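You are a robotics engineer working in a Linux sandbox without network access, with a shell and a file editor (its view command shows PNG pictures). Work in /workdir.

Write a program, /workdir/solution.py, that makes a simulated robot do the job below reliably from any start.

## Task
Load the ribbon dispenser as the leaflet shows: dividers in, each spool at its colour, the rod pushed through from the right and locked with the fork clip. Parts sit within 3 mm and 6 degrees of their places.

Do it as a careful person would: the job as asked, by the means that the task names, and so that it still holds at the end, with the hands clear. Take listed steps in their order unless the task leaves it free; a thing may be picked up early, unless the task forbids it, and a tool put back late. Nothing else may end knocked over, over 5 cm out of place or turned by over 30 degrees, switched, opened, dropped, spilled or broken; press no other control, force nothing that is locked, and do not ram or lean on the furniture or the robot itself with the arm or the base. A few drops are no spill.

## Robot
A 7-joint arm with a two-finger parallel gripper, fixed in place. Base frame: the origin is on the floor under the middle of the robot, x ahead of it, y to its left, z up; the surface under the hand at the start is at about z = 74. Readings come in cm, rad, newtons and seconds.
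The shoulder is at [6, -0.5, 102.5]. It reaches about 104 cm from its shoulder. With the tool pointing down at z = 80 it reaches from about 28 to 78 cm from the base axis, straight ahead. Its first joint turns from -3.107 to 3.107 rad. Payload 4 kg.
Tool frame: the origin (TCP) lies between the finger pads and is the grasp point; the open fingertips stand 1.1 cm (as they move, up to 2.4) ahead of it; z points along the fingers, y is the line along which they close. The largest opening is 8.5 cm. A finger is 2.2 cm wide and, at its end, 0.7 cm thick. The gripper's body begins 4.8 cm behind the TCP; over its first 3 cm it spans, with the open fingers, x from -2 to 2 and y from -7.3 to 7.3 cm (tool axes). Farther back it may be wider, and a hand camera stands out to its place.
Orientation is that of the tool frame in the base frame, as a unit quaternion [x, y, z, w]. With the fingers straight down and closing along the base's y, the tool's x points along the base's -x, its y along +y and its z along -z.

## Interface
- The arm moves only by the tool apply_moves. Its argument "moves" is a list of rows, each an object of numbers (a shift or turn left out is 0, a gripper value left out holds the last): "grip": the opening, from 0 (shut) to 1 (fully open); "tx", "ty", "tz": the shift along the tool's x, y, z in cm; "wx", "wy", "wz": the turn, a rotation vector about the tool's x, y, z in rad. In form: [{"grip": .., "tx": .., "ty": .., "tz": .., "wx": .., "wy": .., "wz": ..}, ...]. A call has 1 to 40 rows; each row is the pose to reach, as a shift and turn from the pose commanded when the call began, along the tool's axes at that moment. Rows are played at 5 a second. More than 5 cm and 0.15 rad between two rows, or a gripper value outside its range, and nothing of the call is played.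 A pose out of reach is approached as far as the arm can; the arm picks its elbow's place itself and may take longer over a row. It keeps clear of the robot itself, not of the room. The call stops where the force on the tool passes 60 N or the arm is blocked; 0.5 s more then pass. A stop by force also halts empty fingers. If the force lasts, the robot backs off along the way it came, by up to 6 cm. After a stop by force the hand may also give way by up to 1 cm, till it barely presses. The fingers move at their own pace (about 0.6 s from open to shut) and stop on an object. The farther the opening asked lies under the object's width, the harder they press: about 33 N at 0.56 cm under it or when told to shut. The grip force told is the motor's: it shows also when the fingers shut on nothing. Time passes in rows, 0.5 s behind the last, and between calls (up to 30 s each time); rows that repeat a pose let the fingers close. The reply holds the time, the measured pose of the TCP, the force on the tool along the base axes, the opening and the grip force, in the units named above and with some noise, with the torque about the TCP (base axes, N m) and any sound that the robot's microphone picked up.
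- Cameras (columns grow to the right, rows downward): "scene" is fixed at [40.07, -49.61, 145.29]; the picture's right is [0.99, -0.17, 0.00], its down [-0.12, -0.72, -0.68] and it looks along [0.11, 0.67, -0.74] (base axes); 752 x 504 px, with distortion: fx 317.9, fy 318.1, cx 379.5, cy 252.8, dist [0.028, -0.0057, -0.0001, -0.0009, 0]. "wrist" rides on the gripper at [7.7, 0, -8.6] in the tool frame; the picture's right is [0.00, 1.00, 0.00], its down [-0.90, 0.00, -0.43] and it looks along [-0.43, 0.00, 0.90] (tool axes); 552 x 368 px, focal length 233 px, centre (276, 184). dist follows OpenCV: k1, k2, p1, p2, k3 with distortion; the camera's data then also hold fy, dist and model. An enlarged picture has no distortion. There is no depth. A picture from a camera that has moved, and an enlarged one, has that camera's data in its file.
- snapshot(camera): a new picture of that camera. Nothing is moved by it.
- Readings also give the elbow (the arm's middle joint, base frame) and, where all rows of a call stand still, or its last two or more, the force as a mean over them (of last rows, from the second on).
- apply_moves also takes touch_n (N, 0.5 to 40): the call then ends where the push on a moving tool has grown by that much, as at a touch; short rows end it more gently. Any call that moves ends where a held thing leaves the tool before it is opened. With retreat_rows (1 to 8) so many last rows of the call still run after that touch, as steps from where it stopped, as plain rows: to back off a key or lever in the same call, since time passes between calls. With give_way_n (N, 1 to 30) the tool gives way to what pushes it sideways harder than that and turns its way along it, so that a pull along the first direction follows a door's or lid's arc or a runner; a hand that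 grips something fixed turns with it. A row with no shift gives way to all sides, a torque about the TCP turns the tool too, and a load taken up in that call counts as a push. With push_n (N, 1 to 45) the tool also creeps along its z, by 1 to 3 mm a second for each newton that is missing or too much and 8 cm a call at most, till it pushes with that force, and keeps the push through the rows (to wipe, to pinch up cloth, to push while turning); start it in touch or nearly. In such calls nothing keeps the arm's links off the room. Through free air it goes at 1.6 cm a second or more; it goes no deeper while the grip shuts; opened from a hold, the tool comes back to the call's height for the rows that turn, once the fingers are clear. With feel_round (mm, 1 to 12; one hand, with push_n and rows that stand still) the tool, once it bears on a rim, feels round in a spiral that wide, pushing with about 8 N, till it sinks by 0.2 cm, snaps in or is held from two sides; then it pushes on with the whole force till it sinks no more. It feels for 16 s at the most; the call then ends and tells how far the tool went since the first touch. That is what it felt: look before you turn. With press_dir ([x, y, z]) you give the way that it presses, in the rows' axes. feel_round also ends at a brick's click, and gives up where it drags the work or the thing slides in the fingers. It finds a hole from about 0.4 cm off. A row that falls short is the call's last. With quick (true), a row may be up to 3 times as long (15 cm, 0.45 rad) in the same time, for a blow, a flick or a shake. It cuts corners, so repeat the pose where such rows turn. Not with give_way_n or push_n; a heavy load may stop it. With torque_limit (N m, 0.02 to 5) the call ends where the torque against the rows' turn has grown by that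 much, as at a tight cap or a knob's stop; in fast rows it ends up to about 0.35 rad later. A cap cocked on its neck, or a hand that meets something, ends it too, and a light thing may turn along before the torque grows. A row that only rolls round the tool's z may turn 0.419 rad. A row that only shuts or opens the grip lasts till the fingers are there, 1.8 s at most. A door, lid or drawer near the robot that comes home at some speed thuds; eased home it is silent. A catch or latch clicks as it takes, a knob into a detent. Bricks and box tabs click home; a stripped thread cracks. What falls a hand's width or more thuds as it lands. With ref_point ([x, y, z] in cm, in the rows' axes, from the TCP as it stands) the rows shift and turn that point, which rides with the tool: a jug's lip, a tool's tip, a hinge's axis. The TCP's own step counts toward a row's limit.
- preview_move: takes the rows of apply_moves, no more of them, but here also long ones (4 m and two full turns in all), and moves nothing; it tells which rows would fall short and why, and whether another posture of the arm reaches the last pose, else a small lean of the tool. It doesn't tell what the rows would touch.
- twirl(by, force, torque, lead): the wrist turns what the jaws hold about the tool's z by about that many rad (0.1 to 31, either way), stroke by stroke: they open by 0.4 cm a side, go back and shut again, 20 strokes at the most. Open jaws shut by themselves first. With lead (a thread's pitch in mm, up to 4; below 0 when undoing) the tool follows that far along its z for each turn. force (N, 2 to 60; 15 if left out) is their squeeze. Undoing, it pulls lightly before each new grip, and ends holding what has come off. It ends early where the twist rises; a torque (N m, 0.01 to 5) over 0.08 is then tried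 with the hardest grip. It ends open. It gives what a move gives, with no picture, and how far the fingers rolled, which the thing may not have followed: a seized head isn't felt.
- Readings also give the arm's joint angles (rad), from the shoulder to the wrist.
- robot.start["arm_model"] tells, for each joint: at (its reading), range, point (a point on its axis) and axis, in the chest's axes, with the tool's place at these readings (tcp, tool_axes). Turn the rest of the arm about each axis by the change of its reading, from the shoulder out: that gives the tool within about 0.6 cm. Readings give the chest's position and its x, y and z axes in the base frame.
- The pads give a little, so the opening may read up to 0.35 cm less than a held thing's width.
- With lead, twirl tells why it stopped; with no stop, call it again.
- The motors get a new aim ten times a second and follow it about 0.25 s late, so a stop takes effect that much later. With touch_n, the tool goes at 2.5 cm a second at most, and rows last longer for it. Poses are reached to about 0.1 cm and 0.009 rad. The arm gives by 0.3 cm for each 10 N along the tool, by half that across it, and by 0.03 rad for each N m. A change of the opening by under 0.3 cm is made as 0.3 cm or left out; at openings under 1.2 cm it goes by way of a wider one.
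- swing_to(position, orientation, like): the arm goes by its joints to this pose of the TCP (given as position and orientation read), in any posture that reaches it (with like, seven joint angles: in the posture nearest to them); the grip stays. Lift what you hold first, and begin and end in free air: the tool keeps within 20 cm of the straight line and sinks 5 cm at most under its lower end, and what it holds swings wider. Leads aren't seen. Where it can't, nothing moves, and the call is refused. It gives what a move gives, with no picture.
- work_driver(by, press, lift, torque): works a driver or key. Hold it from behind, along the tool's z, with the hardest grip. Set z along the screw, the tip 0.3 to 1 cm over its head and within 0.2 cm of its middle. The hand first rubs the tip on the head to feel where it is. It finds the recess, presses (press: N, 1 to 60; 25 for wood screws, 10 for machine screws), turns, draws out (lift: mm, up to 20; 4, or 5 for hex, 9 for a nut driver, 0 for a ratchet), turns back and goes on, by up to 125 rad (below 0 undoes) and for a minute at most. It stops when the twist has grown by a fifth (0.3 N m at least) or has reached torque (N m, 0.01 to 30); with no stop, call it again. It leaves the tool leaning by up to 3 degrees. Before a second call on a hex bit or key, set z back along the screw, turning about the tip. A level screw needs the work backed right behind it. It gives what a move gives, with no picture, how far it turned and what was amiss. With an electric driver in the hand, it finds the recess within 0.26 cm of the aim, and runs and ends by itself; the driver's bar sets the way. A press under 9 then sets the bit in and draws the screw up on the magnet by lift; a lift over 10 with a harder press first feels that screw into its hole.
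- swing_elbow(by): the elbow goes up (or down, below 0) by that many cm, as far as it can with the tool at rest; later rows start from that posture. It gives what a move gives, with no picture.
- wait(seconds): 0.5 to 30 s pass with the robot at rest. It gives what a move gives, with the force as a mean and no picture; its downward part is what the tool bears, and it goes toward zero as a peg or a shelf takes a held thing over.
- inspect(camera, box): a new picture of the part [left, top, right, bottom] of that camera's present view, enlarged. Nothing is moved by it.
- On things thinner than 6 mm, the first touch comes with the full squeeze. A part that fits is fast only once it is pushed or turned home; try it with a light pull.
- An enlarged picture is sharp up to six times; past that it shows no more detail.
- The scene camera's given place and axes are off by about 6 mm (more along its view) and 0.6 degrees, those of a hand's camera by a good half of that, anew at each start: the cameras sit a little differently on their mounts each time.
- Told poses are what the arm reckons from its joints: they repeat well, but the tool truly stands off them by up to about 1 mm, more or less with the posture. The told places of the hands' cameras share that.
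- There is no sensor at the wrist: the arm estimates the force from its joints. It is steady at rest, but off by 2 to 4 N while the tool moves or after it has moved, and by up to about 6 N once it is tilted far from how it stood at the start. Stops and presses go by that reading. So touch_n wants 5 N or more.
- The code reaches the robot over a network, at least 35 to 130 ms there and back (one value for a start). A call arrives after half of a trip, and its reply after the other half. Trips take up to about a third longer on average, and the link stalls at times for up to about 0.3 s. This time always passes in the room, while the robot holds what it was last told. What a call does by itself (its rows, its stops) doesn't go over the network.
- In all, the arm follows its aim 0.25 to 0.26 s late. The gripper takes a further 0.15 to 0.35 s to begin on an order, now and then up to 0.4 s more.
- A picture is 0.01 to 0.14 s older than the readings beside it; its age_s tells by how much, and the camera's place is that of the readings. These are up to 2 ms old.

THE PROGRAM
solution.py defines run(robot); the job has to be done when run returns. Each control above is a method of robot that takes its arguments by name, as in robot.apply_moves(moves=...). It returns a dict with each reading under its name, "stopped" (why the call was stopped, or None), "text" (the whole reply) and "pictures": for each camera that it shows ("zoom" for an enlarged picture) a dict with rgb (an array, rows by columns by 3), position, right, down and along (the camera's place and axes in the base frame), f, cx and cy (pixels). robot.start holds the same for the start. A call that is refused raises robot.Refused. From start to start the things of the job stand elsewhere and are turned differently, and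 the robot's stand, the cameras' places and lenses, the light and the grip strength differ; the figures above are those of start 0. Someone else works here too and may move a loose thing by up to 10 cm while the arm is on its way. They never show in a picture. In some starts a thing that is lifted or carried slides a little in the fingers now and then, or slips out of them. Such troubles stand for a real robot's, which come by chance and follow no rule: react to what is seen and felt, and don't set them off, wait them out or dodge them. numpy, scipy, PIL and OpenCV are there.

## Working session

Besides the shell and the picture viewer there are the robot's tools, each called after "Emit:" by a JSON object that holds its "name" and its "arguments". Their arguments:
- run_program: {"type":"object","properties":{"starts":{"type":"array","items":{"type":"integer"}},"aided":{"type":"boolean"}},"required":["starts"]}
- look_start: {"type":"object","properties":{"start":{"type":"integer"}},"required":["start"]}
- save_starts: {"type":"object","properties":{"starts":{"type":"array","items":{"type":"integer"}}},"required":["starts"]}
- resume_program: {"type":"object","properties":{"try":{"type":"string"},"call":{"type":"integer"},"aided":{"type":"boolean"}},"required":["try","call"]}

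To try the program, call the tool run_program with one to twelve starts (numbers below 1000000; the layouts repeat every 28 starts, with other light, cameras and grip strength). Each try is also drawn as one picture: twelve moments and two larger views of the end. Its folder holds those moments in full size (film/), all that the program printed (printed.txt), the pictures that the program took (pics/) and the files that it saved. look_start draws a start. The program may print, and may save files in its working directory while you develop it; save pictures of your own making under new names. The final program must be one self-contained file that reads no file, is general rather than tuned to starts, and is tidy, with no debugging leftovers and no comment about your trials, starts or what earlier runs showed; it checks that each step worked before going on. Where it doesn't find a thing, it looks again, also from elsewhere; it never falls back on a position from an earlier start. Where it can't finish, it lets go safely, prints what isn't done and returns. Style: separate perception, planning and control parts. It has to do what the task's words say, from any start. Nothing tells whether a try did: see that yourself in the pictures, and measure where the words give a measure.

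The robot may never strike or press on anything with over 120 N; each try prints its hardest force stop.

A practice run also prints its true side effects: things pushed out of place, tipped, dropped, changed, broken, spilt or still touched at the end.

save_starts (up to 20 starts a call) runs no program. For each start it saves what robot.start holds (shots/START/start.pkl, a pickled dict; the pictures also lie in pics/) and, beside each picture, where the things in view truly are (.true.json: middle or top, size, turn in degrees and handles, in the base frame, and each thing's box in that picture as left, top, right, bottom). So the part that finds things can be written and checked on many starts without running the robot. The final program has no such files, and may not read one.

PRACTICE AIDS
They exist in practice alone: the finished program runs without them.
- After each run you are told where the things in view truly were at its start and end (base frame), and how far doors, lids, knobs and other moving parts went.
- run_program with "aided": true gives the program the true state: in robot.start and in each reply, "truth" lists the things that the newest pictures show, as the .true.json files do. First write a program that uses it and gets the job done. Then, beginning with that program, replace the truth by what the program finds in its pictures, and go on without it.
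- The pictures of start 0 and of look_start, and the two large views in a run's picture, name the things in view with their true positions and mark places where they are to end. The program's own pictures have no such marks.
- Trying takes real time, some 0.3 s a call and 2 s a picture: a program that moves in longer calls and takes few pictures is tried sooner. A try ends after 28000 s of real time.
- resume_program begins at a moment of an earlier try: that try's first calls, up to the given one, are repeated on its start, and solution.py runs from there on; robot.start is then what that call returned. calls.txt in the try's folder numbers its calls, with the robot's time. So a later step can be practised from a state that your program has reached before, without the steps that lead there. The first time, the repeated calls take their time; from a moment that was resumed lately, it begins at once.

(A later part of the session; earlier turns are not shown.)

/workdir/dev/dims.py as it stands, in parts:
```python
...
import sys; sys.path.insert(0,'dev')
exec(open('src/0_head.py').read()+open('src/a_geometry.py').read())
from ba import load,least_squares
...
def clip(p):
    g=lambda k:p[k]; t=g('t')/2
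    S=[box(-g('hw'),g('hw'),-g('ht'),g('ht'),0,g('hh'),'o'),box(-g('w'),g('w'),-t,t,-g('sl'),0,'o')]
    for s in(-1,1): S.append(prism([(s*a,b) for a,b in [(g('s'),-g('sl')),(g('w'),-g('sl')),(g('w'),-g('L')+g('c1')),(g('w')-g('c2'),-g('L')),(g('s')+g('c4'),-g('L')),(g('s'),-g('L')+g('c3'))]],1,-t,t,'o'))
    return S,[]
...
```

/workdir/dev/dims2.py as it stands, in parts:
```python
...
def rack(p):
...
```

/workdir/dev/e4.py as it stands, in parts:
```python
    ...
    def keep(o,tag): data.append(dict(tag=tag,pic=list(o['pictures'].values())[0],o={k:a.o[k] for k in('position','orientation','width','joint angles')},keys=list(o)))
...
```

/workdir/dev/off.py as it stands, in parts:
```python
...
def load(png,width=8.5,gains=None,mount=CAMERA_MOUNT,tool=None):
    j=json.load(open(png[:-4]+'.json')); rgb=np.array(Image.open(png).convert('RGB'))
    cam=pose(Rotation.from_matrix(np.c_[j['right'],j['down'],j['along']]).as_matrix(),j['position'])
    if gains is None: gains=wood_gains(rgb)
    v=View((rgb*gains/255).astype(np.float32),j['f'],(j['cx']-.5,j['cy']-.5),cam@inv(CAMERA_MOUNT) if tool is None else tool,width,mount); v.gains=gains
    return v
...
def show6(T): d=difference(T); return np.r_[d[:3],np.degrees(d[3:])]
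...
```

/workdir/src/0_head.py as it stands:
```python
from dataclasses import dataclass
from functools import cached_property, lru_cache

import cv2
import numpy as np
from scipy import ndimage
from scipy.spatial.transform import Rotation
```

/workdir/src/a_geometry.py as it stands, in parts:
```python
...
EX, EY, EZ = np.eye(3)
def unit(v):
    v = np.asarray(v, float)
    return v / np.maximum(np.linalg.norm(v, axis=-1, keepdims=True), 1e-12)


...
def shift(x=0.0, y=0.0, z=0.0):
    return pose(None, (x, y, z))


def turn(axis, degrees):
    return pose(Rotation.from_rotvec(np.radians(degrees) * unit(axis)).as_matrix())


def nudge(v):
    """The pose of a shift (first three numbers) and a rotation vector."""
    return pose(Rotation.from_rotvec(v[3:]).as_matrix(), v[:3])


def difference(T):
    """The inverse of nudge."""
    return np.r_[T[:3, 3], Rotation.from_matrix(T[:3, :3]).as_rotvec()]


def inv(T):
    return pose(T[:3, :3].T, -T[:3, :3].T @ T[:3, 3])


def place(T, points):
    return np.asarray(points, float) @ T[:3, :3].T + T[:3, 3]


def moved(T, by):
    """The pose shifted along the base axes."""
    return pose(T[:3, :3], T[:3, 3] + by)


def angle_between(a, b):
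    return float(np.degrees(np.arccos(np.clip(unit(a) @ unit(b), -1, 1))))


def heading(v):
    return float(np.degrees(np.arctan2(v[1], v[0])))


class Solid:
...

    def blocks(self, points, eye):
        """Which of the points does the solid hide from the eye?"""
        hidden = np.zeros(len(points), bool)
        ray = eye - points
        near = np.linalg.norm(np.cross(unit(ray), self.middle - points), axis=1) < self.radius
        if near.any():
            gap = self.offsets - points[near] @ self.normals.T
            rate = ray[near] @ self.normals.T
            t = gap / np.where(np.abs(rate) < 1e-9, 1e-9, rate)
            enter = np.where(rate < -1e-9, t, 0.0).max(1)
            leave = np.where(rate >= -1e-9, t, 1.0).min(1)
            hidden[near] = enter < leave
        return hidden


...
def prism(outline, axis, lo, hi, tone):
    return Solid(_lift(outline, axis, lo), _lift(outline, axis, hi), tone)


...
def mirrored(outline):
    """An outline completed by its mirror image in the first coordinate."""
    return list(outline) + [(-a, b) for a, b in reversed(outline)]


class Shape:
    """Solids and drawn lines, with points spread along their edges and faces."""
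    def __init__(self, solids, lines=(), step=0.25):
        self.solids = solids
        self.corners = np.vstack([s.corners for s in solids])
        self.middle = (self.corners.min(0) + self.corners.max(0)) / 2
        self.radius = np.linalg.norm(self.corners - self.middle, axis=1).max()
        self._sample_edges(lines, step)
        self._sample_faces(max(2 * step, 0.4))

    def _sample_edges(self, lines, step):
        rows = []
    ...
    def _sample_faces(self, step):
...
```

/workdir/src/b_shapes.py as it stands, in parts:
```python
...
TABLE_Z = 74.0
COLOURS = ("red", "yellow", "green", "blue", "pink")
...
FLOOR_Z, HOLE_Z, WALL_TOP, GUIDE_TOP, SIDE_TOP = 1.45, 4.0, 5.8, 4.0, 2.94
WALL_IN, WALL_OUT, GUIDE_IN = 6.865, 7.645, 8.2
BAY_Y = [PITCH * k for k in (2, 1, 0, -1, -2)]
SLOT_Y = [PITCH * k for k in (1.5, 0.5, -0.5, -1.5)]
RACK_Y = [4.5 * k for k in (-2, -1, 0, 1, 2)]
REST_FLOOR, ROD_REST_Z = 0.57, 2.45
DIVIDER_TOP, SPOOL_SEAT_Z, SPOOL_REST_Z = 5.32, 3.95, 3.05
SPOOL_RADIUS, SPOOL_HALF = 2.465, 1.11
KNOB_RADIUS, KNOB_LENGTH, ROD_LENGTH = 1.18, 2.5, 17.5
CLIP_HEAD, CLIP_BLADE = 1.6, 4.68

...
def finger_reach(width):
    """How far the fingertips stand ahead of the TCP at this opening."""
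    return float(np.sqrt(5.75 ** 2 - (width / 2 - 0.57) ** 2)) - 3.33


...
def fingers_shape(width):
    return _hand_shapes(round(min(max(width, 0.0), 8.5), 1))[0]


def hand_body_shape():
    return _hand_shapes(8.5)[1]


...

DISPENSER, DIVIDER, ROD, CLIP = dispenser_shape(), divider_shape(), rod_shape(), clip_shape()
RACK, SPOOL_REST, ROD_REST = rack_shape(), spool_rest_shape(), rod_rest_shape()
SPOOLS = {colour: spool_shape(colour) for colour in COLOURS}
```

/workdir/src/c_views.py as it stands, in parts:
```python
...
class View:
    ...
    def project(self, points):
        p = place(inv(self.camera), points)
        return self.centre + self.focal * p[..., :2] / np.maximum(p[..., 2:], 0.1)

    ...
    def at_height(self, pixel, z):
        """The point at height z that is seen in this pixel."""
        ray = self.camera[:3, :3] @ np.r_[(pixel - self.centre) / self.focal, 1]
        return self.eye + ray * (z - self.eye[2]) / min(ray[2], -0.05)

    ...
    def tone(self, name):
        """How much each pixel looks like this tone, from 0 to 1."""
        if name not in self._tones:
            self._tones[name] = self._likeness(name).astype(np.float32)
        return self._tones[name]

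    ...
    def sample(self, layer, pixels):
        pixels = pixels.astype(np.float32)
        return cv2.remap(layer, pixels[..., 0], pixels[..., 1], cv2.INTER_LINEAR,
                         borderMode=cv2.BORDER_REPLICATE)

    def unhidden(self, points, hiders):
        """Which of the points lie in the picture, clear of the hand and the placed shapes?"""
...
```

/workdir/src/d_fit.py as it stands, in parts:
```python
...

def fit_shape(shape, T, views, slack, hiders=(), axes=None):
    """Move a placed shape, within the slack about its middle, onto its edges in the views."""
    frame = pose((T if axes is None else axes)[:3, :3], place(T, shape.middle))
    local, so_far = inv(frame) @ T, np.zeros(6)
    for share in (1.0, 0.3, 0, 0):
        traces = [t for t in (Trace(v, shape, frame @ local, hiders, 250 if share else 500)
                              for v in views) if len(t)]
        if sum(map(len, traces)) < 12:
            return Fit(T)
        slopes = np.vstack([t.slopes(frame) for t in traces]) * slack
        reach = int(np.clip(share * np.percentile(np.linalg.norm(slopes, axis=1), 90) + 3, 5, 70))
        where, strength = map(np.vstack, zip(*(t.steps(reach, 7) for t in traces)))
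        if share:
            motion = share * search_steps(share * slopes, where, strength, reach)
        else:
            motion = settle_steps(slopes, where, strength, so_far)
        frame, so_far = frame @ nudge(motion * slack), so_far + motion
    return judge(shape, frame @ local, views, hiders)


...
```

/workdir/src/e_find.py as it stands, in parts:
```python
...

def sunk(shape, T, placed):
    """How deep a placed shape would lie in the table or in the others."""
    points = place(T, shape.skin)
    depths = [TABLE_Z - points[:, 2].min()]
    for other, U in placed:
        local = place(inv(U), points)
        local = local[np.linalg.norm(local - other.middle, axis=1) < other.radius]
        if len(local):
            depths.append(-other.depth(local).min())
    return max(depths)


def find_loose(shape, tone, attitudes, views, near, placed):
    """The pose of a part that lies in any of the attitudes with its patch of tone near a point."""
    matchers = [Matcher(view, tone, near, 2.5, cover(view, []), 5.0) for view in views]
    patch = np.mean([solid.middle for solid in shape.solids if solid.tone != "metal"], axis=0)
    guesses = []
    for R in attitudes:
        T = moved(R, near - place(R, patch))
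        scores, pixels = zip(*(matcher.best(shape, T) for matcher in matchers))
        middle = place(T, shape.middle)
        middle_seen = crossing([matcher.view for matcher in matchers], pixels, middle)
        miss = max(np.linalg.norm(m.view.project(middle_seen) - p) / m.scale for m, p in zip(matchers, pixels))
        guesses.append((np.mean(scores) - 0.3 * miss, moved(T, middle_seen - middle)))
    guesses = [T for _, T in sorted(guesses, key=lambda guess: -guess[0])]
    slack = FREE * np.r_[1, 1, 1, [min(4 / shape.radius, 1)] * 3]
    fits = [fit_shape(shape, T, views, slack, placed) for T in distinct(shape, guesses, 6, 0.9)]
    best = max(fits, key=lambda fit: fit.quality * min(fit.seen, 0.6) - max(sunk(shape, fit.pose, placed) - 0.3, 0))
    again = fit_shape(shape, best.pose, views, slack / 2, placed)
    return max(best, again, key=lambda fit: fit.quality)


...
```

```bash
cd /workdir
python3 - <<'EOF'
p='src/d_fit.py'; s=open(p).read()
s=s.replace('''def fit_shape(shape, T, views, slack, hiders=(), axes=None):
    """Move a placed shape, within the slack about its middle, onto its edges in the views."""
    frame = pose((T if axes is None else axes)[:3, :3], place(T, shape.middle))
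''','''def fit_shape(shape, T, views, slack, hiders=(), frame=None):
    """Move a placed shape onto its edges in the views, within a slack about its middle or a frame."""
    frame = T @ shift(*shape.middle) if frame is None else frame
''')
open(p,'w').write(s)
p='src/a_geometry.py'; s=open(p).read()
s=s.replace('''        self.middle = (self.corners.min(0) + self.corners.max(0)) / 2
''','''        self.low, self.high = self.corners.min(0), self.corners.max(0)
        self.middle = (self.low + self.high) / 2
''')
s=s.replace('''        self._sample_faces(max(2 * step, 0.4))
''','''        self._sample_faces(max(2 * step, 0.4))
        self.cloud = np.vstack([self.point[self.convex], self.skin])
''')
s=s.replace('''    def blocks(self, points, eye):
        return np.any(''','''    def nearest(self, points, limit):
        """About how near the nearest of the points comes, if that is under the limit."""
        points = points[np.all((points > self.low - limit) & (points < self.high + limit), axis=1)]
        return min(self.depth(points).min(), limit) if len(points) else limit

    def blocks(self, points, eye):
        return np.any(''')
s=s.replace('''def angle_between''','''def raised(T, by):
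    return moved(T, by * EZ)


def angle_between''')
open(p,'w').write(s)
p='src/e_find.py'; s=open(p).read()
a=s.index('def sunk'); b=s.index('def find_loose')
s=s[:a]+s[b:]
s=s.replace("- max(sunk(shape, fit.pose, placed) - 0.3, 0))","+ min(clearance(shape, fit.pose, placed) + 0.3, 0))")
s+='''

def find_backdrop(views):
    """The leaflet that stands at the back, as a slab that leans away from its foot."""
    for view in views:
        count, labels = cv2.connectedComponents((view.tone("mixed") > 0.5).astype(np.uint8))
        for label in sorted(set(labels[0]) - {0}, key=lambda k: -np.sum(labels == k))[:1]:
            patch = labels == label
            columns = np.flatnonzero(patch[0])
            if len(columns) > 60 and view.tone("white")[patch].mean() > 0.2:
                feet = np.array([view.at_height(np.array([c, patch[:, c].argmin()]), TABLE_Z)
                                 for c in columns])
                x = np.percentile(feet[:, 0], 60)
                ends = feet[np.abs(feet[:, 0] - x) < 1.5, 1]
                if len(ends) > 40:
                    side = [(x - 0.3, 0), (x + 20, 0), (x + 20, 32), (x + 15, 32)]
                    return Shape([prism(side, 1, ends.min() - 1, ends.max() + 1, "white")], step=2.0)
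    return None


def bare_table(views, points):
    """Which of these points of the table does one of the views show as plain wood?"""
    return np.any([view.unhidden(points, []) & (view.sample(view.tone("wood"), view.project(points)[None])[0] > 0.5)
                   for view in views], axis=0)


def facing(normal, spin):
    """A pose whose y is the normal, spun about it."""
    y = unit(normal)
    x = unit(np.cross(y, EZ)) if abs(y[2]) < 0.999 else EX
    return pose(np.c_[x, y, np.cross(x, y)]) @ turn(EY, spin)


def directions(elevation, count, sweep=360):
    e, a = np.radians(elevation), np.radians(np.arange(count) * sweep / count)
    return list(np.c_[np.cos(e) * np.cos(a), np.cos(e) * np.sin(a), np.full(count, np.sin(e))])


def attitudes(kind):
    """The ways a part may lie: first those on a level top, then those leaning on something."""
    if kind == "rod":
        return [[facing(d, 0) for e in slopes for d in directions(e, 90)]
                for slopes in ((-3,), (-26, -18, -10, -3, 5, 13, 21, 29))]
    edgeways = directions(0, 12, 180)
    leaning = directions(70, 8) + directions(50, 12) + directions(25, 14)
    if kind == "spool":
        return [[facing(d, 0) for d in [EZ] + edgeways + leaning]]
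    return [[facing(EZ, spin) for spin in range(0, 360, 10)],
            [facing(d, spin) for d in [EZ] + edgeways + leaning for spin in range(0, 360, 20)]]
'''
open(p,'w').write(s)
p='src/b_shapes.py'; s=open(p).read()
s=s.replace('''DISPENSER, DIVIDER, ROD, CLIP =''','''def clearance(shape, T, placed, limit=1.0):
    """About how far a placed shape keeps from the table and from the others, up to a limit."""
    points = place(T, shape.cloud)
    gaps = [points[:, 2].min() - TABLE_Z, limit]
    for other, U in placed:
        if np.linalg.norm(place(T, shape.middle) - place(U, other.middle)) < shape.radius + other.radius + limit:
            gaps += [other.nearest(place(inv(U), points), limit),
                     shape.nearest(place(inv(T) @ U, other.cloud), limit)]
    return float(min(gaps))


DISPENSER, DIVIDER, ROD, CLIP =''')
s=s.replace("CLIP_HEAD, CLIP_BLADE = 1.6, 4.68","CLIP_HEAD, CLIP_BLADE, CLIP_Y = 1.6, 4.68, 7.9")
open(p,'w').write(s)
EOF
cat > src/f_scene.py <<'EOF'


# --------------------------------------------------------------------------
# What is known of the bench
# --------------------------------------------------------------------------

class Setback(Exception):
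    """A step did not go as planned; the bench has to be looked over again."""


@dataclass(eq=False)
class Thing:
    name: str
    kind: str
    shape: Shape
    tone: str = "mixed"
    pose: np.ndarray = None

    @property
    def middle(self):
        return place(self.pose, self.shape.middle)


class Scene:
    def __init__(self):
        self.dispenser = Thing("dispenser", "fixture", DISPENSER)
        self.rack = Thing("divider rest", "fixture", RACK)
        self.spool_rest = Thing("spool rest", "fixture", SPOOL_REST)
        self.rod_rest = Thing("rod rest", "fixture", ROD_REST)
        self.leaflet = Thing("leaflet", "fixture", None)
        self.dividers = [Thing("divider", "divider", DIVIDER, "black") for _ in SLOT_Y]
        self.spools = {c: Thing(c + " spool", "spool", SPOOLS[c], c) for c in COLOURS}
        self.rod = Thing("rod", "rod", ROD, "black")
        self.clip = Thing("clip", "clip", CLIP, "orange")
        self.fixtures = [self.dispenser, self.rack, self.spool_rest, self.rod_rest]
        self.parts = [*self.dividers, *self.spools.values(), self.rod, self.clip]
        self.bay_colours = None
        self.bare_spots = np.zeros((0, 3))

    def placed(self, *but):
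        return [(thing.shape, thing.pose) for thing in [*self.fixtures, self.leaflet, *self.parts]
                if thing.pose is not None and thing not in but]

    def top(self, *but):
        """The height of the tallest thing on the bench."""
        return max([place(T, shape.corners)[:, 2].max() for shape, T in self.placed(self.leaflet, *but)]
                   + [TABLE_Z + WALL_TOP])

    def on_bench(self, point):
        """Does a point lie ahead of the robot, within its reach and in front of the leaflet?"""
        back = np.inf if self.leaflet.pose is None else self.leaflet.shape.low[0]
        return 25 < point[0] < back and np.hypot(*point[:2]) < 88

    def slot(self, k):
        return self.dispenser.pose @ shift(0, SLOT_Y[k], FLOOR_Z)

    def bay(self, k):
        return self.dispenser.pose @ shift(0, BAY_Y[k], SPOOL_SEAT_Z)

    def rod_seat(self, back=0.0):
        return self.dispenser.pose @ shift(0, -WALL_OUT - back, HOLE_Z)

    def clip_seat(self, above=0.0):
        return self.dispenser.pose @ shift(0, CLIP_Y, FLOOR_Z + CLIP_BLADE + above)

    def rack_slots(self):
        return [] if self.rack.pose is None else [self.rack.pose @ shift(0, y, REST_FLOOR) for y in RACK_Y]

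    def move_dispenser(self, T):
        """Take a new pose for the dispenser, and with it for what it holds."""
        change = T @ inv(self.dispenser.pose)
        for part in self.parts:
            if part.pose is not None and self.in_dispenser(part):
                part.pose = change @ part.pose
        self.dispenser.pose = T

    def in_dispenser(self, part):
        x, y, z = place(inv(self.dispenser.pose), part.middle)
        return abs(x) < 3 and abs(y) < 9 and z < 7.5


def sits_in(part, seat, within=0.3, degrees=6):
    """Does a part lie in this seat, whichever way round it may do so?"""
    if part.pose is None:
        return False
    T = inv(seat) @ part.pose
    axes = [1] if part.kind in ("spool", "rod") else [1, 2]
    return (np.linalg.norm(place(T, part.shape.middle) - part.shape.middle) < within
            and all(abs(T[k, k]) > np.cos(np.radians(degrees)) for k in axes)
            and {"spool": 1, "rod": T[1, 1]}.get(part.kind, T[2, 2]) > 0)


def rod_entered(scene):
    """How far the rod's tip stands in the dispenser's first hole, or None if it is elsewhere."""
    if scene.rod.pose is not None:
        T = inv(scene.dispenser.pose) @ scene.rod.pose
        if T[1, 1] > 0.9:
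            outside = (-WALL_OUT - T[1, 3]) / T[1, 1]
            x, _, z = place(T, (0, outside, 0))
            if np.hypot(x, z - HOLE_Z) < 0.6 and -1 < outside < ROD_LENGTH - 0.3:
                return ROD_LENGTH - outside
    return None


def clip_entered(scene):
    """How far the clip stands above its seat with its prongs in the guide, or None."""
    if scene.clip.pose is not None:
        T = inv(scene.clip_seat()) @ scene.clip.pose
        x, y, z = place(T, (0, 0, -CLIP_BLADE))
        if T[2, 2] > 0.96 and abs(x) < 0.4 and abs(y) < 0.3 and z + CLIP_BLADE < GUIDE_TOP - FLOOR_Z - 0.15:
            return z + CLIP_BLADE
    return None
EOF
cat > src/g_plan.py <<'EOF'


# --------------------------------------------------------------------------
# Planning: reach, routes, grasps and places to put things
# --------------------------------------------------------------------------

SHOULDER = np.array([6.0, -0.5, 102.5])
UPPER_ARM, FOREARM, HAND_LENGTH = 42.1, 31.45, 30.95
HAND_DOWN = turn(EX, 180)  # fingers down, camera on the side of +x
OPEN = 8.5


def posture(T):
    """The joint angles for a tool pose with the elbow upright, or None if it is out of reach."""
    wrist = place(T, (0, 0, -HAND_LENGTH)) - SHOULDER
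    span = np.linalg.norm(wrist)
    if not 28 < span < 72.3:
        return None
    swing = np.arctan2(wrist[1], wrist[0])
    lean = np.arccos(wrist[2] / span) - np.arccos((UPPER_ARM ** 2 + span ** 2 - FOREARM ** 2) / (2 * UPPER_ARM * span))
    bend = np.arccos((span ** 2 - UPPER_ARM ** 2 - FOREARM ** 2) / (2 * UPPER_ARM * FOREARM))
    R = (Rotation.from_euler("ZY", [swing, lean + bend]).as_matrix().T @ T[:3, :3]) * (-1, -1, 1)
    return np.array([swing, lean, 0, bend, -np.arctan2(R[1, 2], R[0, 2]),
                     np.arccos(np.clip(R[2, 2], -1, 1)), -np.arctan2(R[2, 1], -R[2, 0])])


def strain(T):
    """How near a tool pose comes to the ends of the joints: 0 at ease, infinite beyond them."""
    q = posture(T)
    if q is None:
        return np.inf
    shares = [(1.0 - q[3]) / 0.7, (abs(q[4]) - 1.1) / 1.0, (0.5 - q[5]) / 0.35,
              (q[5] - 1.6) / 0.35, (abs(q[6]) - 1.9) / 0.95]
    return np.inf if max(shares) > 1 else float(np.sum(np.maximum(shares, 0) ** 2))


def lean_and_twist(T):
    """A tool's lean from the vertical as a rotation vector, and its twist about the vertical."""
    axis = np.cross(-EZ, T[:3, 2])
    lean = unit(axis) * np.radians(angle_between(-EZ, T[:3, 2]))
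    twist = heading(Rotation.from_rotvec(-lean).apply(T[:3, 0]))
    outward = heading(place(T, (0, 0, -HAND_LENGTH)) - SHOULDER)
    return lean, outward + (twist - outward + 180) % 360 - 180


def between(start, goal):
    """Tool poses from one to the other that never twist the wrist across the end of its range."""
    (lean_a, twist_a), (lean_b, twist_b) = lean_and_twist(start), lean_and_twist(goal)
    count = 1 + int(max(np.linalg.norm(goal[:3, 3] - start[:3, 3]) / 4.2,
                        (np.radians(abs(twist_b - twist_a)) + np.linalg.norm(lean_b - lean_a)) / 0.14))
    return [nudge(np.r_[start[:3, 3] + s * (goal - start)[:3, 3], lean_a + s * (lean_b - lean_a)])
            @ turn(EZ, twist_a + s * (twist_b - twist_a)) @ HAND_DOWN for s in np.linspace(0, 1, count + 1)]


def lowest(T, load=None):
    """The height of the lowest point of the hand and of what it holds."""
    points = [fingers_shape(0).corners, fingers_shape(OPEN).corners, hand_body_shape().corners]
    if load is not None:
        points.append(load)
    return place(T, np.vstack(points))[:, 2].min()


def route(start, goal, floor, load=None):
    """Poses that lead up, across with everything above the floor, and down to the goal."""
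    start, end = (raised(T, max(floor - lowest(T, load), 0)) for T in (start, goal))
    return [raised(T, max(floor - lowest(T, load), 0)) for T in between(start, end)] + [goal]


def vantage(point, distance, floor, like=None, aside=0.0):
    """A tool pose from which the camera sees a point just above the fingertips."""
    sight = CAMERA_MOUNT @ turn(EX, 7) @ shift(aside, 0, distance)
    outward = turn(EZ, heading(point - SHOULDER))
    options = [(0.0, like)] if like is not None else []
    options += [(0.5 + abs(tilt - 18) / 40, outward @ turn(EY, -tilt) @ HAND_DOWN) for tilt in range(-12, 43, 6)]
    poses = []
    for cost, R in options:
        T = pose(R[:3, :3], point - R[:3, :3] @ sight[:3, 3])
        T = raised(T, max(floor - lowest(T), 0))
        poses.append((cost + 0.6 * strain(T), T))
    cost, T = min(poses, key=lambda option: option[0])
    if cost == np.inf:
        raise Setback("no place to look from")
    return T


@dataclass(eq=False)
class Grasp:
    tool: np.ndarray  # in the part's frame
    width: float
    opening: float
    cost: float
    to_seat: bool = True


def pinch(point, approach, closing, width, depth):
    """The tool pose that has a point on the pads' middle line, so far behind the fingertips."""
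    R = np.c_[np.cross(closing, approach), closing, approach]
    return pose(R, point - R[:, 2] * (finger_reach(width) - depth))


def slanted_pinch(z, far_face, slant, width):
    """Pads on the sides of a flat part, slanted out of its plane, down to its far face."""
    T = pinch(np.array([0, 0, z]), turn(EX, slant)[:3, :3] @ -EZ, EX, width, 0)
    into, tip = np.sign(slant) * EY, finger_reach(width)
    low_side = np.sign(T[:3, 0] @ into) * min((90 - abs(slant)) / 35, 1)
    T = T @ shift(-0.95 * low_side, 0, 0.15)
    corners = place(T, [(x, 0, tip - back) for x, back in mirrored([(0.8, 0), (1.09, 0.3)])])
    return moved(T, into * (far_face - (corners @ into).max()))


def grasps_of(kind):
    """The ways to hold a part, apart from those that its symmetries give."""
    def about(axis, degrees):
        return turn(axis, degrees)[:3, :3] @ -EZ

    def both(angles):
        return sorted({s * a for a in angles for s in (-1, 1)})

    if kind == "divider":
        return ([Grasp(pinch(np.array([0, 0, 4.6]), about(EY, a), EY, 0.37, depth), 0.37, opening,
                       abs(a) / 40 + cost, abs(a) < 50)
                 for a in both((0, 8, 14, 20, 28, 40, 60, 85))
                 for depth, opening, cost in ((0.9, 1.7, 0), (0.3, 1.3, 1))]
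                + [Grasp(slanted_pinch(4.35, 0.14, a, 2.36), 2.36, 3.5, 1.5 + abs(abs(a) - 45) / 30, abs(a) < 60)
                   for a in both((35, 45, 55, 70, 90))]
                + [Grasp(slanted_pinch(0.85, 0.14, a, 5.8), 5.8, 7.0, 4, False) for a in both((70, 90))]
                + [Grasp(pinch(np.array([x, 0, z]), about(EY, a), EY, 0.37, 0.3), 0.37, 1.4, 4, False)
                   for x, z, angles in ((2.2, 1, (60, 90, 135, 180)), (-2.2, 1, (-60, -90, -135, 180)),
                                        (0, 0.7, (150, 180, -150))) for a in angles])
    if kind == "spool":
        return ([Grasp(pinch(np.zeros(3), about(EX, a), EX, 4.9, 0.5 + abs(a) / 50), 4.9, opening,
                       abs(a) / 15 + cost, a == 0)
                 for a in both((0, 15, 30)) for opening, cost in ((6.8, 0), (5.7, 0.5))]
                + [Grasp(slanted_pinch(0, 0.9, a, 4.9), 4.9, opening, 2 + abs(abs(a) - 45) / 30 + cost, False)
                   for a in both((35, 45, 55, 70, 90)) for opening, cost in ((6.8, 0), (5.7, 0.5))])
    if kind == "rod":
        return ([Grasp(pinch(np.array([0, -1.6, 0]), about(EX, 18), -EX, 2.36, 0.45), 2.36, 4.0, 0)]
                + [Grasp(pinch(np.array([0, y, 0]), about(EX, a), s * EX, width, 0.4), width, width + 1.3,
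                         2 + abs(a) / 20 + y / 10, False)
                   for y, width in ((-1.25, 2.36), (2.5, 1.0), (6, 1.0), (9, 1.0))
                   for a in both((0, 20)) for s in (-1, 1)])
    return ([Grasp(slanted_pinch(0.8, 0.5, a, 2.94), 2.94, opening, abs(abs(a) - 45) / 20 + cost, abs(a) < 62)
             for a in both((35, 45, 52, 60, 75, 90)) for opening, cost in ((4.4, 0), (3.6, 0.6))]
            + [Grasp(slanted_pinch(z, 0.15, a, 2.94), 2.94, 4.0, 3, False) for z in (-1, -3) for a in both((70, 90))]
            + [Grasp(pinch(np.array([0, 0, 0.9]), about(EY, a), EY, 1.16, 0.4), 1.16, 2.4, 2.5 + abs(a) / 40, abs(a) < 50)
               for a in both((0, 20, 45, 70, 90))])


def symmetries(kind):
    """The turns that leave a part looking the same."""
    flips = [np.eye(4)] if kind == "rod" else [np.eye(4), turn(EZ, 180)]
    rolls = range(0, 360, 10) if kind in ("rod", "spool") else [0]
    return [turn(EY, roll) @ flip for roll in rolls for flip in flips]


@dataclass(eq=False)
class Target:
    """A place for a part, which it enters from so far off along a way."""
    pose: np.ndarray
    way: np.ndarray
    standoff: float
    in_dispenser: bool = False
    cost: float = 0.0


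@dataclass
class Plan:
    pick: np.ndarray
    grasp: Grasp
    target: Target


def pose_cost(T):
    lean = angle_between(T[:3, 2], -EZ)
    return np.inf if lean > 65 else strain(T) + (lean / 40) ** 2


def hand_room(T, widths, placed):
    """The least gap that the fingers, at these openings, and the hand's body keep."""
    return min([clearance(fingers_shape(width), T, placed, 0.6) for width in widths]
               + [clearance(hand_body_shape(), T, placed, 1.3) - 0.7])


def pick_cost(scene, part, T, grasp):
    """What it costs to come down on a part at this tool pose; infinite if the hand has no room."""
    others = scene.placed(part)
    lifted = [(shape, raised(U, 0.1)) for shape, U in [(part.shape, part.pose)]]
    if strain(raised(T, 9)) == np.inf or hand_room(T, [grasp.width], others) < -0.08:
        return np.inf
    room = min(hand_room(raised(T, h), [grasp.opening], others + lifted) for h in (0.15, 1.2, 3, 6))
    return np.inf if room < 0.08 else 2 * (0.6 - room)


def place_cost(scene, part, T, grasp, target):
    """What it costs to bring the hand to this tool pose along the target's way, and off it."""
    others = scene.placed(part)
    far = moved(T, target.way * target.standoff)
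    if max(strain(raised(far, 6)), strain(raised(T, 6))) == np.inf:
        return np.inf
    room = hand_room(T, [grasp.width, release_opening(grasp)], others)
    for U in (moved(T, target.way * 1.5), (T + far) / 2, far, raised(far, 4), raised(T, 2), raised(T, 5)):
        if room > -0.08:
            room = min(room, hand_room(U, [release_opening(grasp)], others))
    return np.inf if room <= -0.08 else strain(far) + 2 * (0.6 - room)


def release_opening(grasp):
    return min(grasp.opening, grasp.width + 1.1)


def cheapest(options, true_cost, patience=60):
    """Of (rough cost, option) pairs, the option that costs least once the rest of its cost is added."""
    best, choice = np.inf, None
    for k, (cost, option) in enumerate(sorted((o for o in options if o[0] < np.inf), key=lambda o: o[0])):
        if cost >= best or (choice is not None and k > patience):
            break
        cost += true_cost(option)
        if cost < best:
            best, choice = cost, option
    return best, choice


def plan_place(scene, part, grasp, targets):
    """The best target for a part in this grasp: (cost, (target, turn of the part in it))."""
    options = [(target.cost + pose_cost(target.pose @ turned @ grasp.tool), (target, turned))
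               for target in targets if grasp.to_seat or not target.in_dispenser
               for turned in symmetries(part.kind)
               if (target.pose @ turned @ grasp.tool)[2, 2] < -0.4]
    return cheapest(options, lambda o: place_cost(scene, part, o[0].pose @ o[1] @ grasp.tool, grasp, o[0]), 6)


def plan_pick(scene, part, onward_cost):
    """The best way to take a part, given what each grasp costs afterwards: (tool pose, grasp)."""
    P = facing(part.pose[:3, 1], 0) if part.kind in ("rod", "spool") else part.pose
    P = pose(P[:3, :3], part.pose[:3, 3])
    tools = [(P @ turned @ grasp.tool, grasp) for grasp in grasps_of(part.kind) for turned in symmetries(part.kind)]
    options = [(grasp.cost + pose_cost(T), (T, grasp)) for T, grasp in tools if T[2, 2] < -0.4]
    onward_cost = lru_cache(maxsize=None)(onward_cost)

    def rest_of_cost(option):
        onward = onward_cost(option[1])
        return onward + pick_cost(scene, part, *option) if onward < np.inf else np.inf

    return cheapest(options, rest_of_cost, 25)[1]


def plan_transfer(scene, part, targets):
    places = {}

    def onward_cost(grasp):
        cost, places[grasp] = plan_place(scene, part, grasp, targets)
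        return cost

    pick = plan_pick(scene, part, onward_cost)
    return pick and Plan(*pick, places[pick[1]][0])


def free_spot(scene, part, offsets):
    """A point of the table, near the middle of the bench, with room at these offsets from it."""
    spots = scene.bare_spots
    for shape, T in scene.placed(part):
        spots = spots[shape.depth(place(inv(T), spots + EZ * 0.5)) > 1]
    if not len(spots):
        return None
    grid = np.round(spots[:, :2] - spots[:, :2].min(0)).astype(int) + 1
    bare = np.zeros(grid.max(0) + 2, bool)
    bare[tuple(grid.T)] = True
    room = ndimage.distance_transform_edt(bare)
    least = np.min([ndimage.map_coordinates(room, (grid + offset[:2]).T, order=0) for offset in offsets], axis=0)
    score = np.minimum(least, 8) - 0.12 * np.abs(np.hypot(*spots[:, :2].T) - 57)
    score -= 0.04 * np.linalg.norm(spots - scene.dispenser.pose[:3, 3], axis=1)
    return spots[score.argmax()] if least[score.argmax()] > 3 else None


def table_targets(scene, part, upright=False):
    """Places on the bare table from which a part is easy to take in the grasp that seats it."""
    targets = []
    for degrees in (0, 25, -25, 50, -50):
        R = turn(EZ, degrees + (0 if part.kind == "rod" else -90))
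        lying = {"rod": shift(0, -7, KNOB_RADIUS - 0.03) @ turn(EX, -2.4),
                 "clip": shift(0, 0, 0.58) @ turn(EX, 85.5),
                 "divider": shift(0, 2.6, 0.185) @ turn(EX, 90),
                 "spool": shift(z=SPOOL_RADIUS) if upright else shift(z=SPOOL_HALF) @ turn(EX, 90)}[part.kind]
        spot = free_spot(scene, part, [R[:3, 1] * y for y in ((-9, -4, 0, 5, 10) if part.kind == "rod" else (-4, 0, 2))])
        if spot is not None:
            targets.append(Target(shift(*spot) @ R @ lying, EZ, 2.0, cost=abs(degrees) / 50))
    return targets


def stopovers(scene, part):
    """Lists of places, best first, where a part can be set down to be taken in a new grasp."""
    places = []
    if part.kind == "divider":
        places = scene.rack_slots()
    elif part.kind == "spool" and scene.spool_rest.pose is not None:
        places = [scene.spool_rest.pose @ shift(0, y, SPOOL_REST_Z) for y in np.linspace(-11, 11, 9)]
    others = [(shape, T) for shape, T in scene.placed(part, scene.rack, scene.spool_rest)]
    yield [Target(T, EZ, 2.5) for T in places if clearance(part.shape, raised(T, 1.5), others, 1.8) > 1.5]
    if part.kind == "spool":
        yield table_targets(scene, part, upright=True)
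    yield table_targets(scene, part)
EOF
cat > src/h_arm.py <<'EOF'


# --------------------------------------------------------------------------
# Control: the arm and its fingers
# --------------------------------------------------------------------------

class Arm:
    """Moves the tool through poses of the base frame and keeps track of the commanded one."""

    def __init__(self, robot):
        self.robot = robot
        self.reading = robot.start
        self.aim = self.pose
        self.load = None  # points of the held part, in the tool's frame

    @property
    def pose(self):
        return pose(Rotation.from_quat(self.reading["orientation"]).as_matrix(), self.reading["position"])

    @property
    def width(self):
        return self.reading["width"]

    def _call(self, control, **arguments):
        try:
            self.reading = control(**arguments)
        except self.robot.Refused as refusal:
            raise Setback(f"the robot refused: {refusal}") from refusal

    def _rows(self, poses, step):
        rows, last = [], self.aim
        for T in poses:
            change = difference(inv(last) @ T)
            count = 1 + int(max(np.linalg.norm(change[:3]) / step, np.linalg.norm(change[3:]) / 0.145))
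            if np.abs(change).max() > 1e-4:
                rows += [last @ nudge(change * k / count) for k in range(1, count + 1)]
            last = T
        return rows

    def glide(self, *poses, opening=None, step=4.5, touch=None):
        """Go through the poses in straight lines. Returns "done", "touch" or "short"."""
        rows = self._rows(poses, step) + [poses[-1]]
        grip = {} if opening is None else {"grip": float(min(opening / OPEN, 1))}
        guard = {} if touch is None else {"touch_n": touch}
        for first in range(0, len(rows), 40):
            batch, start = rows[first:first + 40], self.aim
            moves = [dict(zip(("tx", "ty", "tz", "wx", "wy", "wz"), map(float, difference(inv(start) @ T))), **grip)
                     for T in batch]
            self._call(self.robot.apply_moves, moves=moves, **guard)
            stopped = self.reading["stopped"] or ""
            if "as much as was asked" in stopped:
                self.aim = self._reached([start] + batch, stopped)
                return "touch"
            if stopped or "out of reach" in self.reading["text"]:
                self.aim = self.pose
                if "left the tool" in stopped:
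                    self.load = None
                    raise Setback("the part slipped out of the fingers")
                return "short"
            self.aim = batch[-1]
        return "done"

    def _reached(self, line, stopped):
        """After a touch the commanded pose lies on the rows' line, as far along as the tool got."""
        row = int(re.search(r"row (\d+)", stopped).group(1))
        poses = [a @ nudge(difference(inv(a) @ b) * s)
                 for a, b in list(zip(line, line[1:]))[max(row - 5, 0):row] for s in np.linspace(0, 1, 21)]
        return min(poses, key=lambda T: np.linalg.norm((T - self.pose)[:3, 3]))

    def grip(self, opening):
        """Open or shut the fingers where the tool stands."""
        if opening > self.width:
            self.load = None
        self.glide(self.aim, opening=opening)

    def swing(self, goal):
        """Go by the joints to the upright-elbow posture of a pose."""
        angles = posture(goal)
        if angles is None:
            raise Setback("a pose is out of reach")
        self._call(self.robot.swing_to, position=goal[:3, 3].tolist(), like=angles.tolist(),
                   orientation=Rotation.from_matrix(goal[:3, :3]).as_quat().tolist())
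        arrived = np.linalg.norm((self.pose - goal)[:3, 3]) < 0.5
        self.aim = goal if arrived else self.pose

    def travel(self, goal, floor, opening=None):
        """Go to a pose in free air, over everything lower than the floor."""
        if self.glide(*route(self.aim, goal, floor, self.load), opening=opening) != "done":
            self.glide(raised(self.aim, max(floor + 9 - lowest(self.aim, self.load), 0)))
            self.swing(raised(goal, max(floor + 9 - lowest(goal, self.load), 0)))
            if self.glide(goal, opening=opening) != "done":
                raise Setback("the arm did not get there")
        self.aim = self.aim @ nudge(0.3 * difference(inv(self.aim) @ self.pose))
EOF
sed -i 's/^from dataclasses import dataclass/import re\nfrom dataclasses import dataclass/' src/0_head.py
cat > dev/p4.py <<'EOF'
exec(open('/workdir/dev/off.py').read())
s=pickle.load(open('shots/1/start.pkl','rb'))
sys.path.insert(0,'dev'); from kin import Kin
K=Kin(s)
for T in (shift(60,10,80)@HAND_DOWN,shift(75,-10,80)@turn(EY,-20)@HAND_DOWN,shift(60,-30,80)@turn(EX,18)@turn(EZ,-90)@HAND_DOWN,shift(60,10,82)@turn(EX,-45)@turn(EZ,90)@HAND_DOWN):
    q=posture(T); p,R,_,_=K.fk(q); print(q,show6(inv(T)@pose(R,p)),strain(T),lean_and_twist(T))
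print(np.round(grasps_of('rod')[0].tool,2)); print(np.round(slanted_pinch(0.8,0.5,-45,2.94),2));print(np.round(slanted_pinch(0.8,0.5,45,2.94),2))
EOF
python3 dev/p4.py
```

```text
[ 0.19  0.82  0.    1.44  0.    0.87 -0.19] [-0.07 -0.62  0.02  0.    0.    0.  ] 0.0 (array([-0., -0.,  0.]), 0.0)
[-0.16  0.93  0.    1.27 -0.1   0.6   0.23] [-0.02 -0.63  0.    0.    0.    0.01] 0.0 (array([-0.  , -0.35,  0.  ]), 0.0)
[-0.63  1.1   0.    0.86 -0.26  1.37 -0.87] [-0.59 -0.05  0.2   0.   -0.    0.01] 0.040249121775113285 (array([ 0.31,  0.  , -0.  ]), -89.99999999999999)
[0.54 1.09 0.   1.1  0.66 1.46 0.78] [ 0.43 -0.13 -0.38  0.    0.    0.  ] 0.0 (array([-0.79, -0.  ,  0.  ]), 90.0)
[[ 0.   -1.    0.    0.  ]
 [-0.95 -0.    0.31 -2.2 ]
 [-0.31 -0.   -0.95  1.84]
 [ 0.    0.    0.    1.  ]]
[[ 0.    1.    0.    0.  ]
 [ 0.71  0.   -0.71  1.73]
 [-0.71  0.   -0.71  1.68]
 [ 0.    0.    0.    1.  ]]
[[ 0.    1.    0.    0.  ]
 [ 0.71  0.    0.71 -1.73]
 [ 0.71  0.   -0.71  1.68]
 [ 0.    0.    0.    1.  ]]
```

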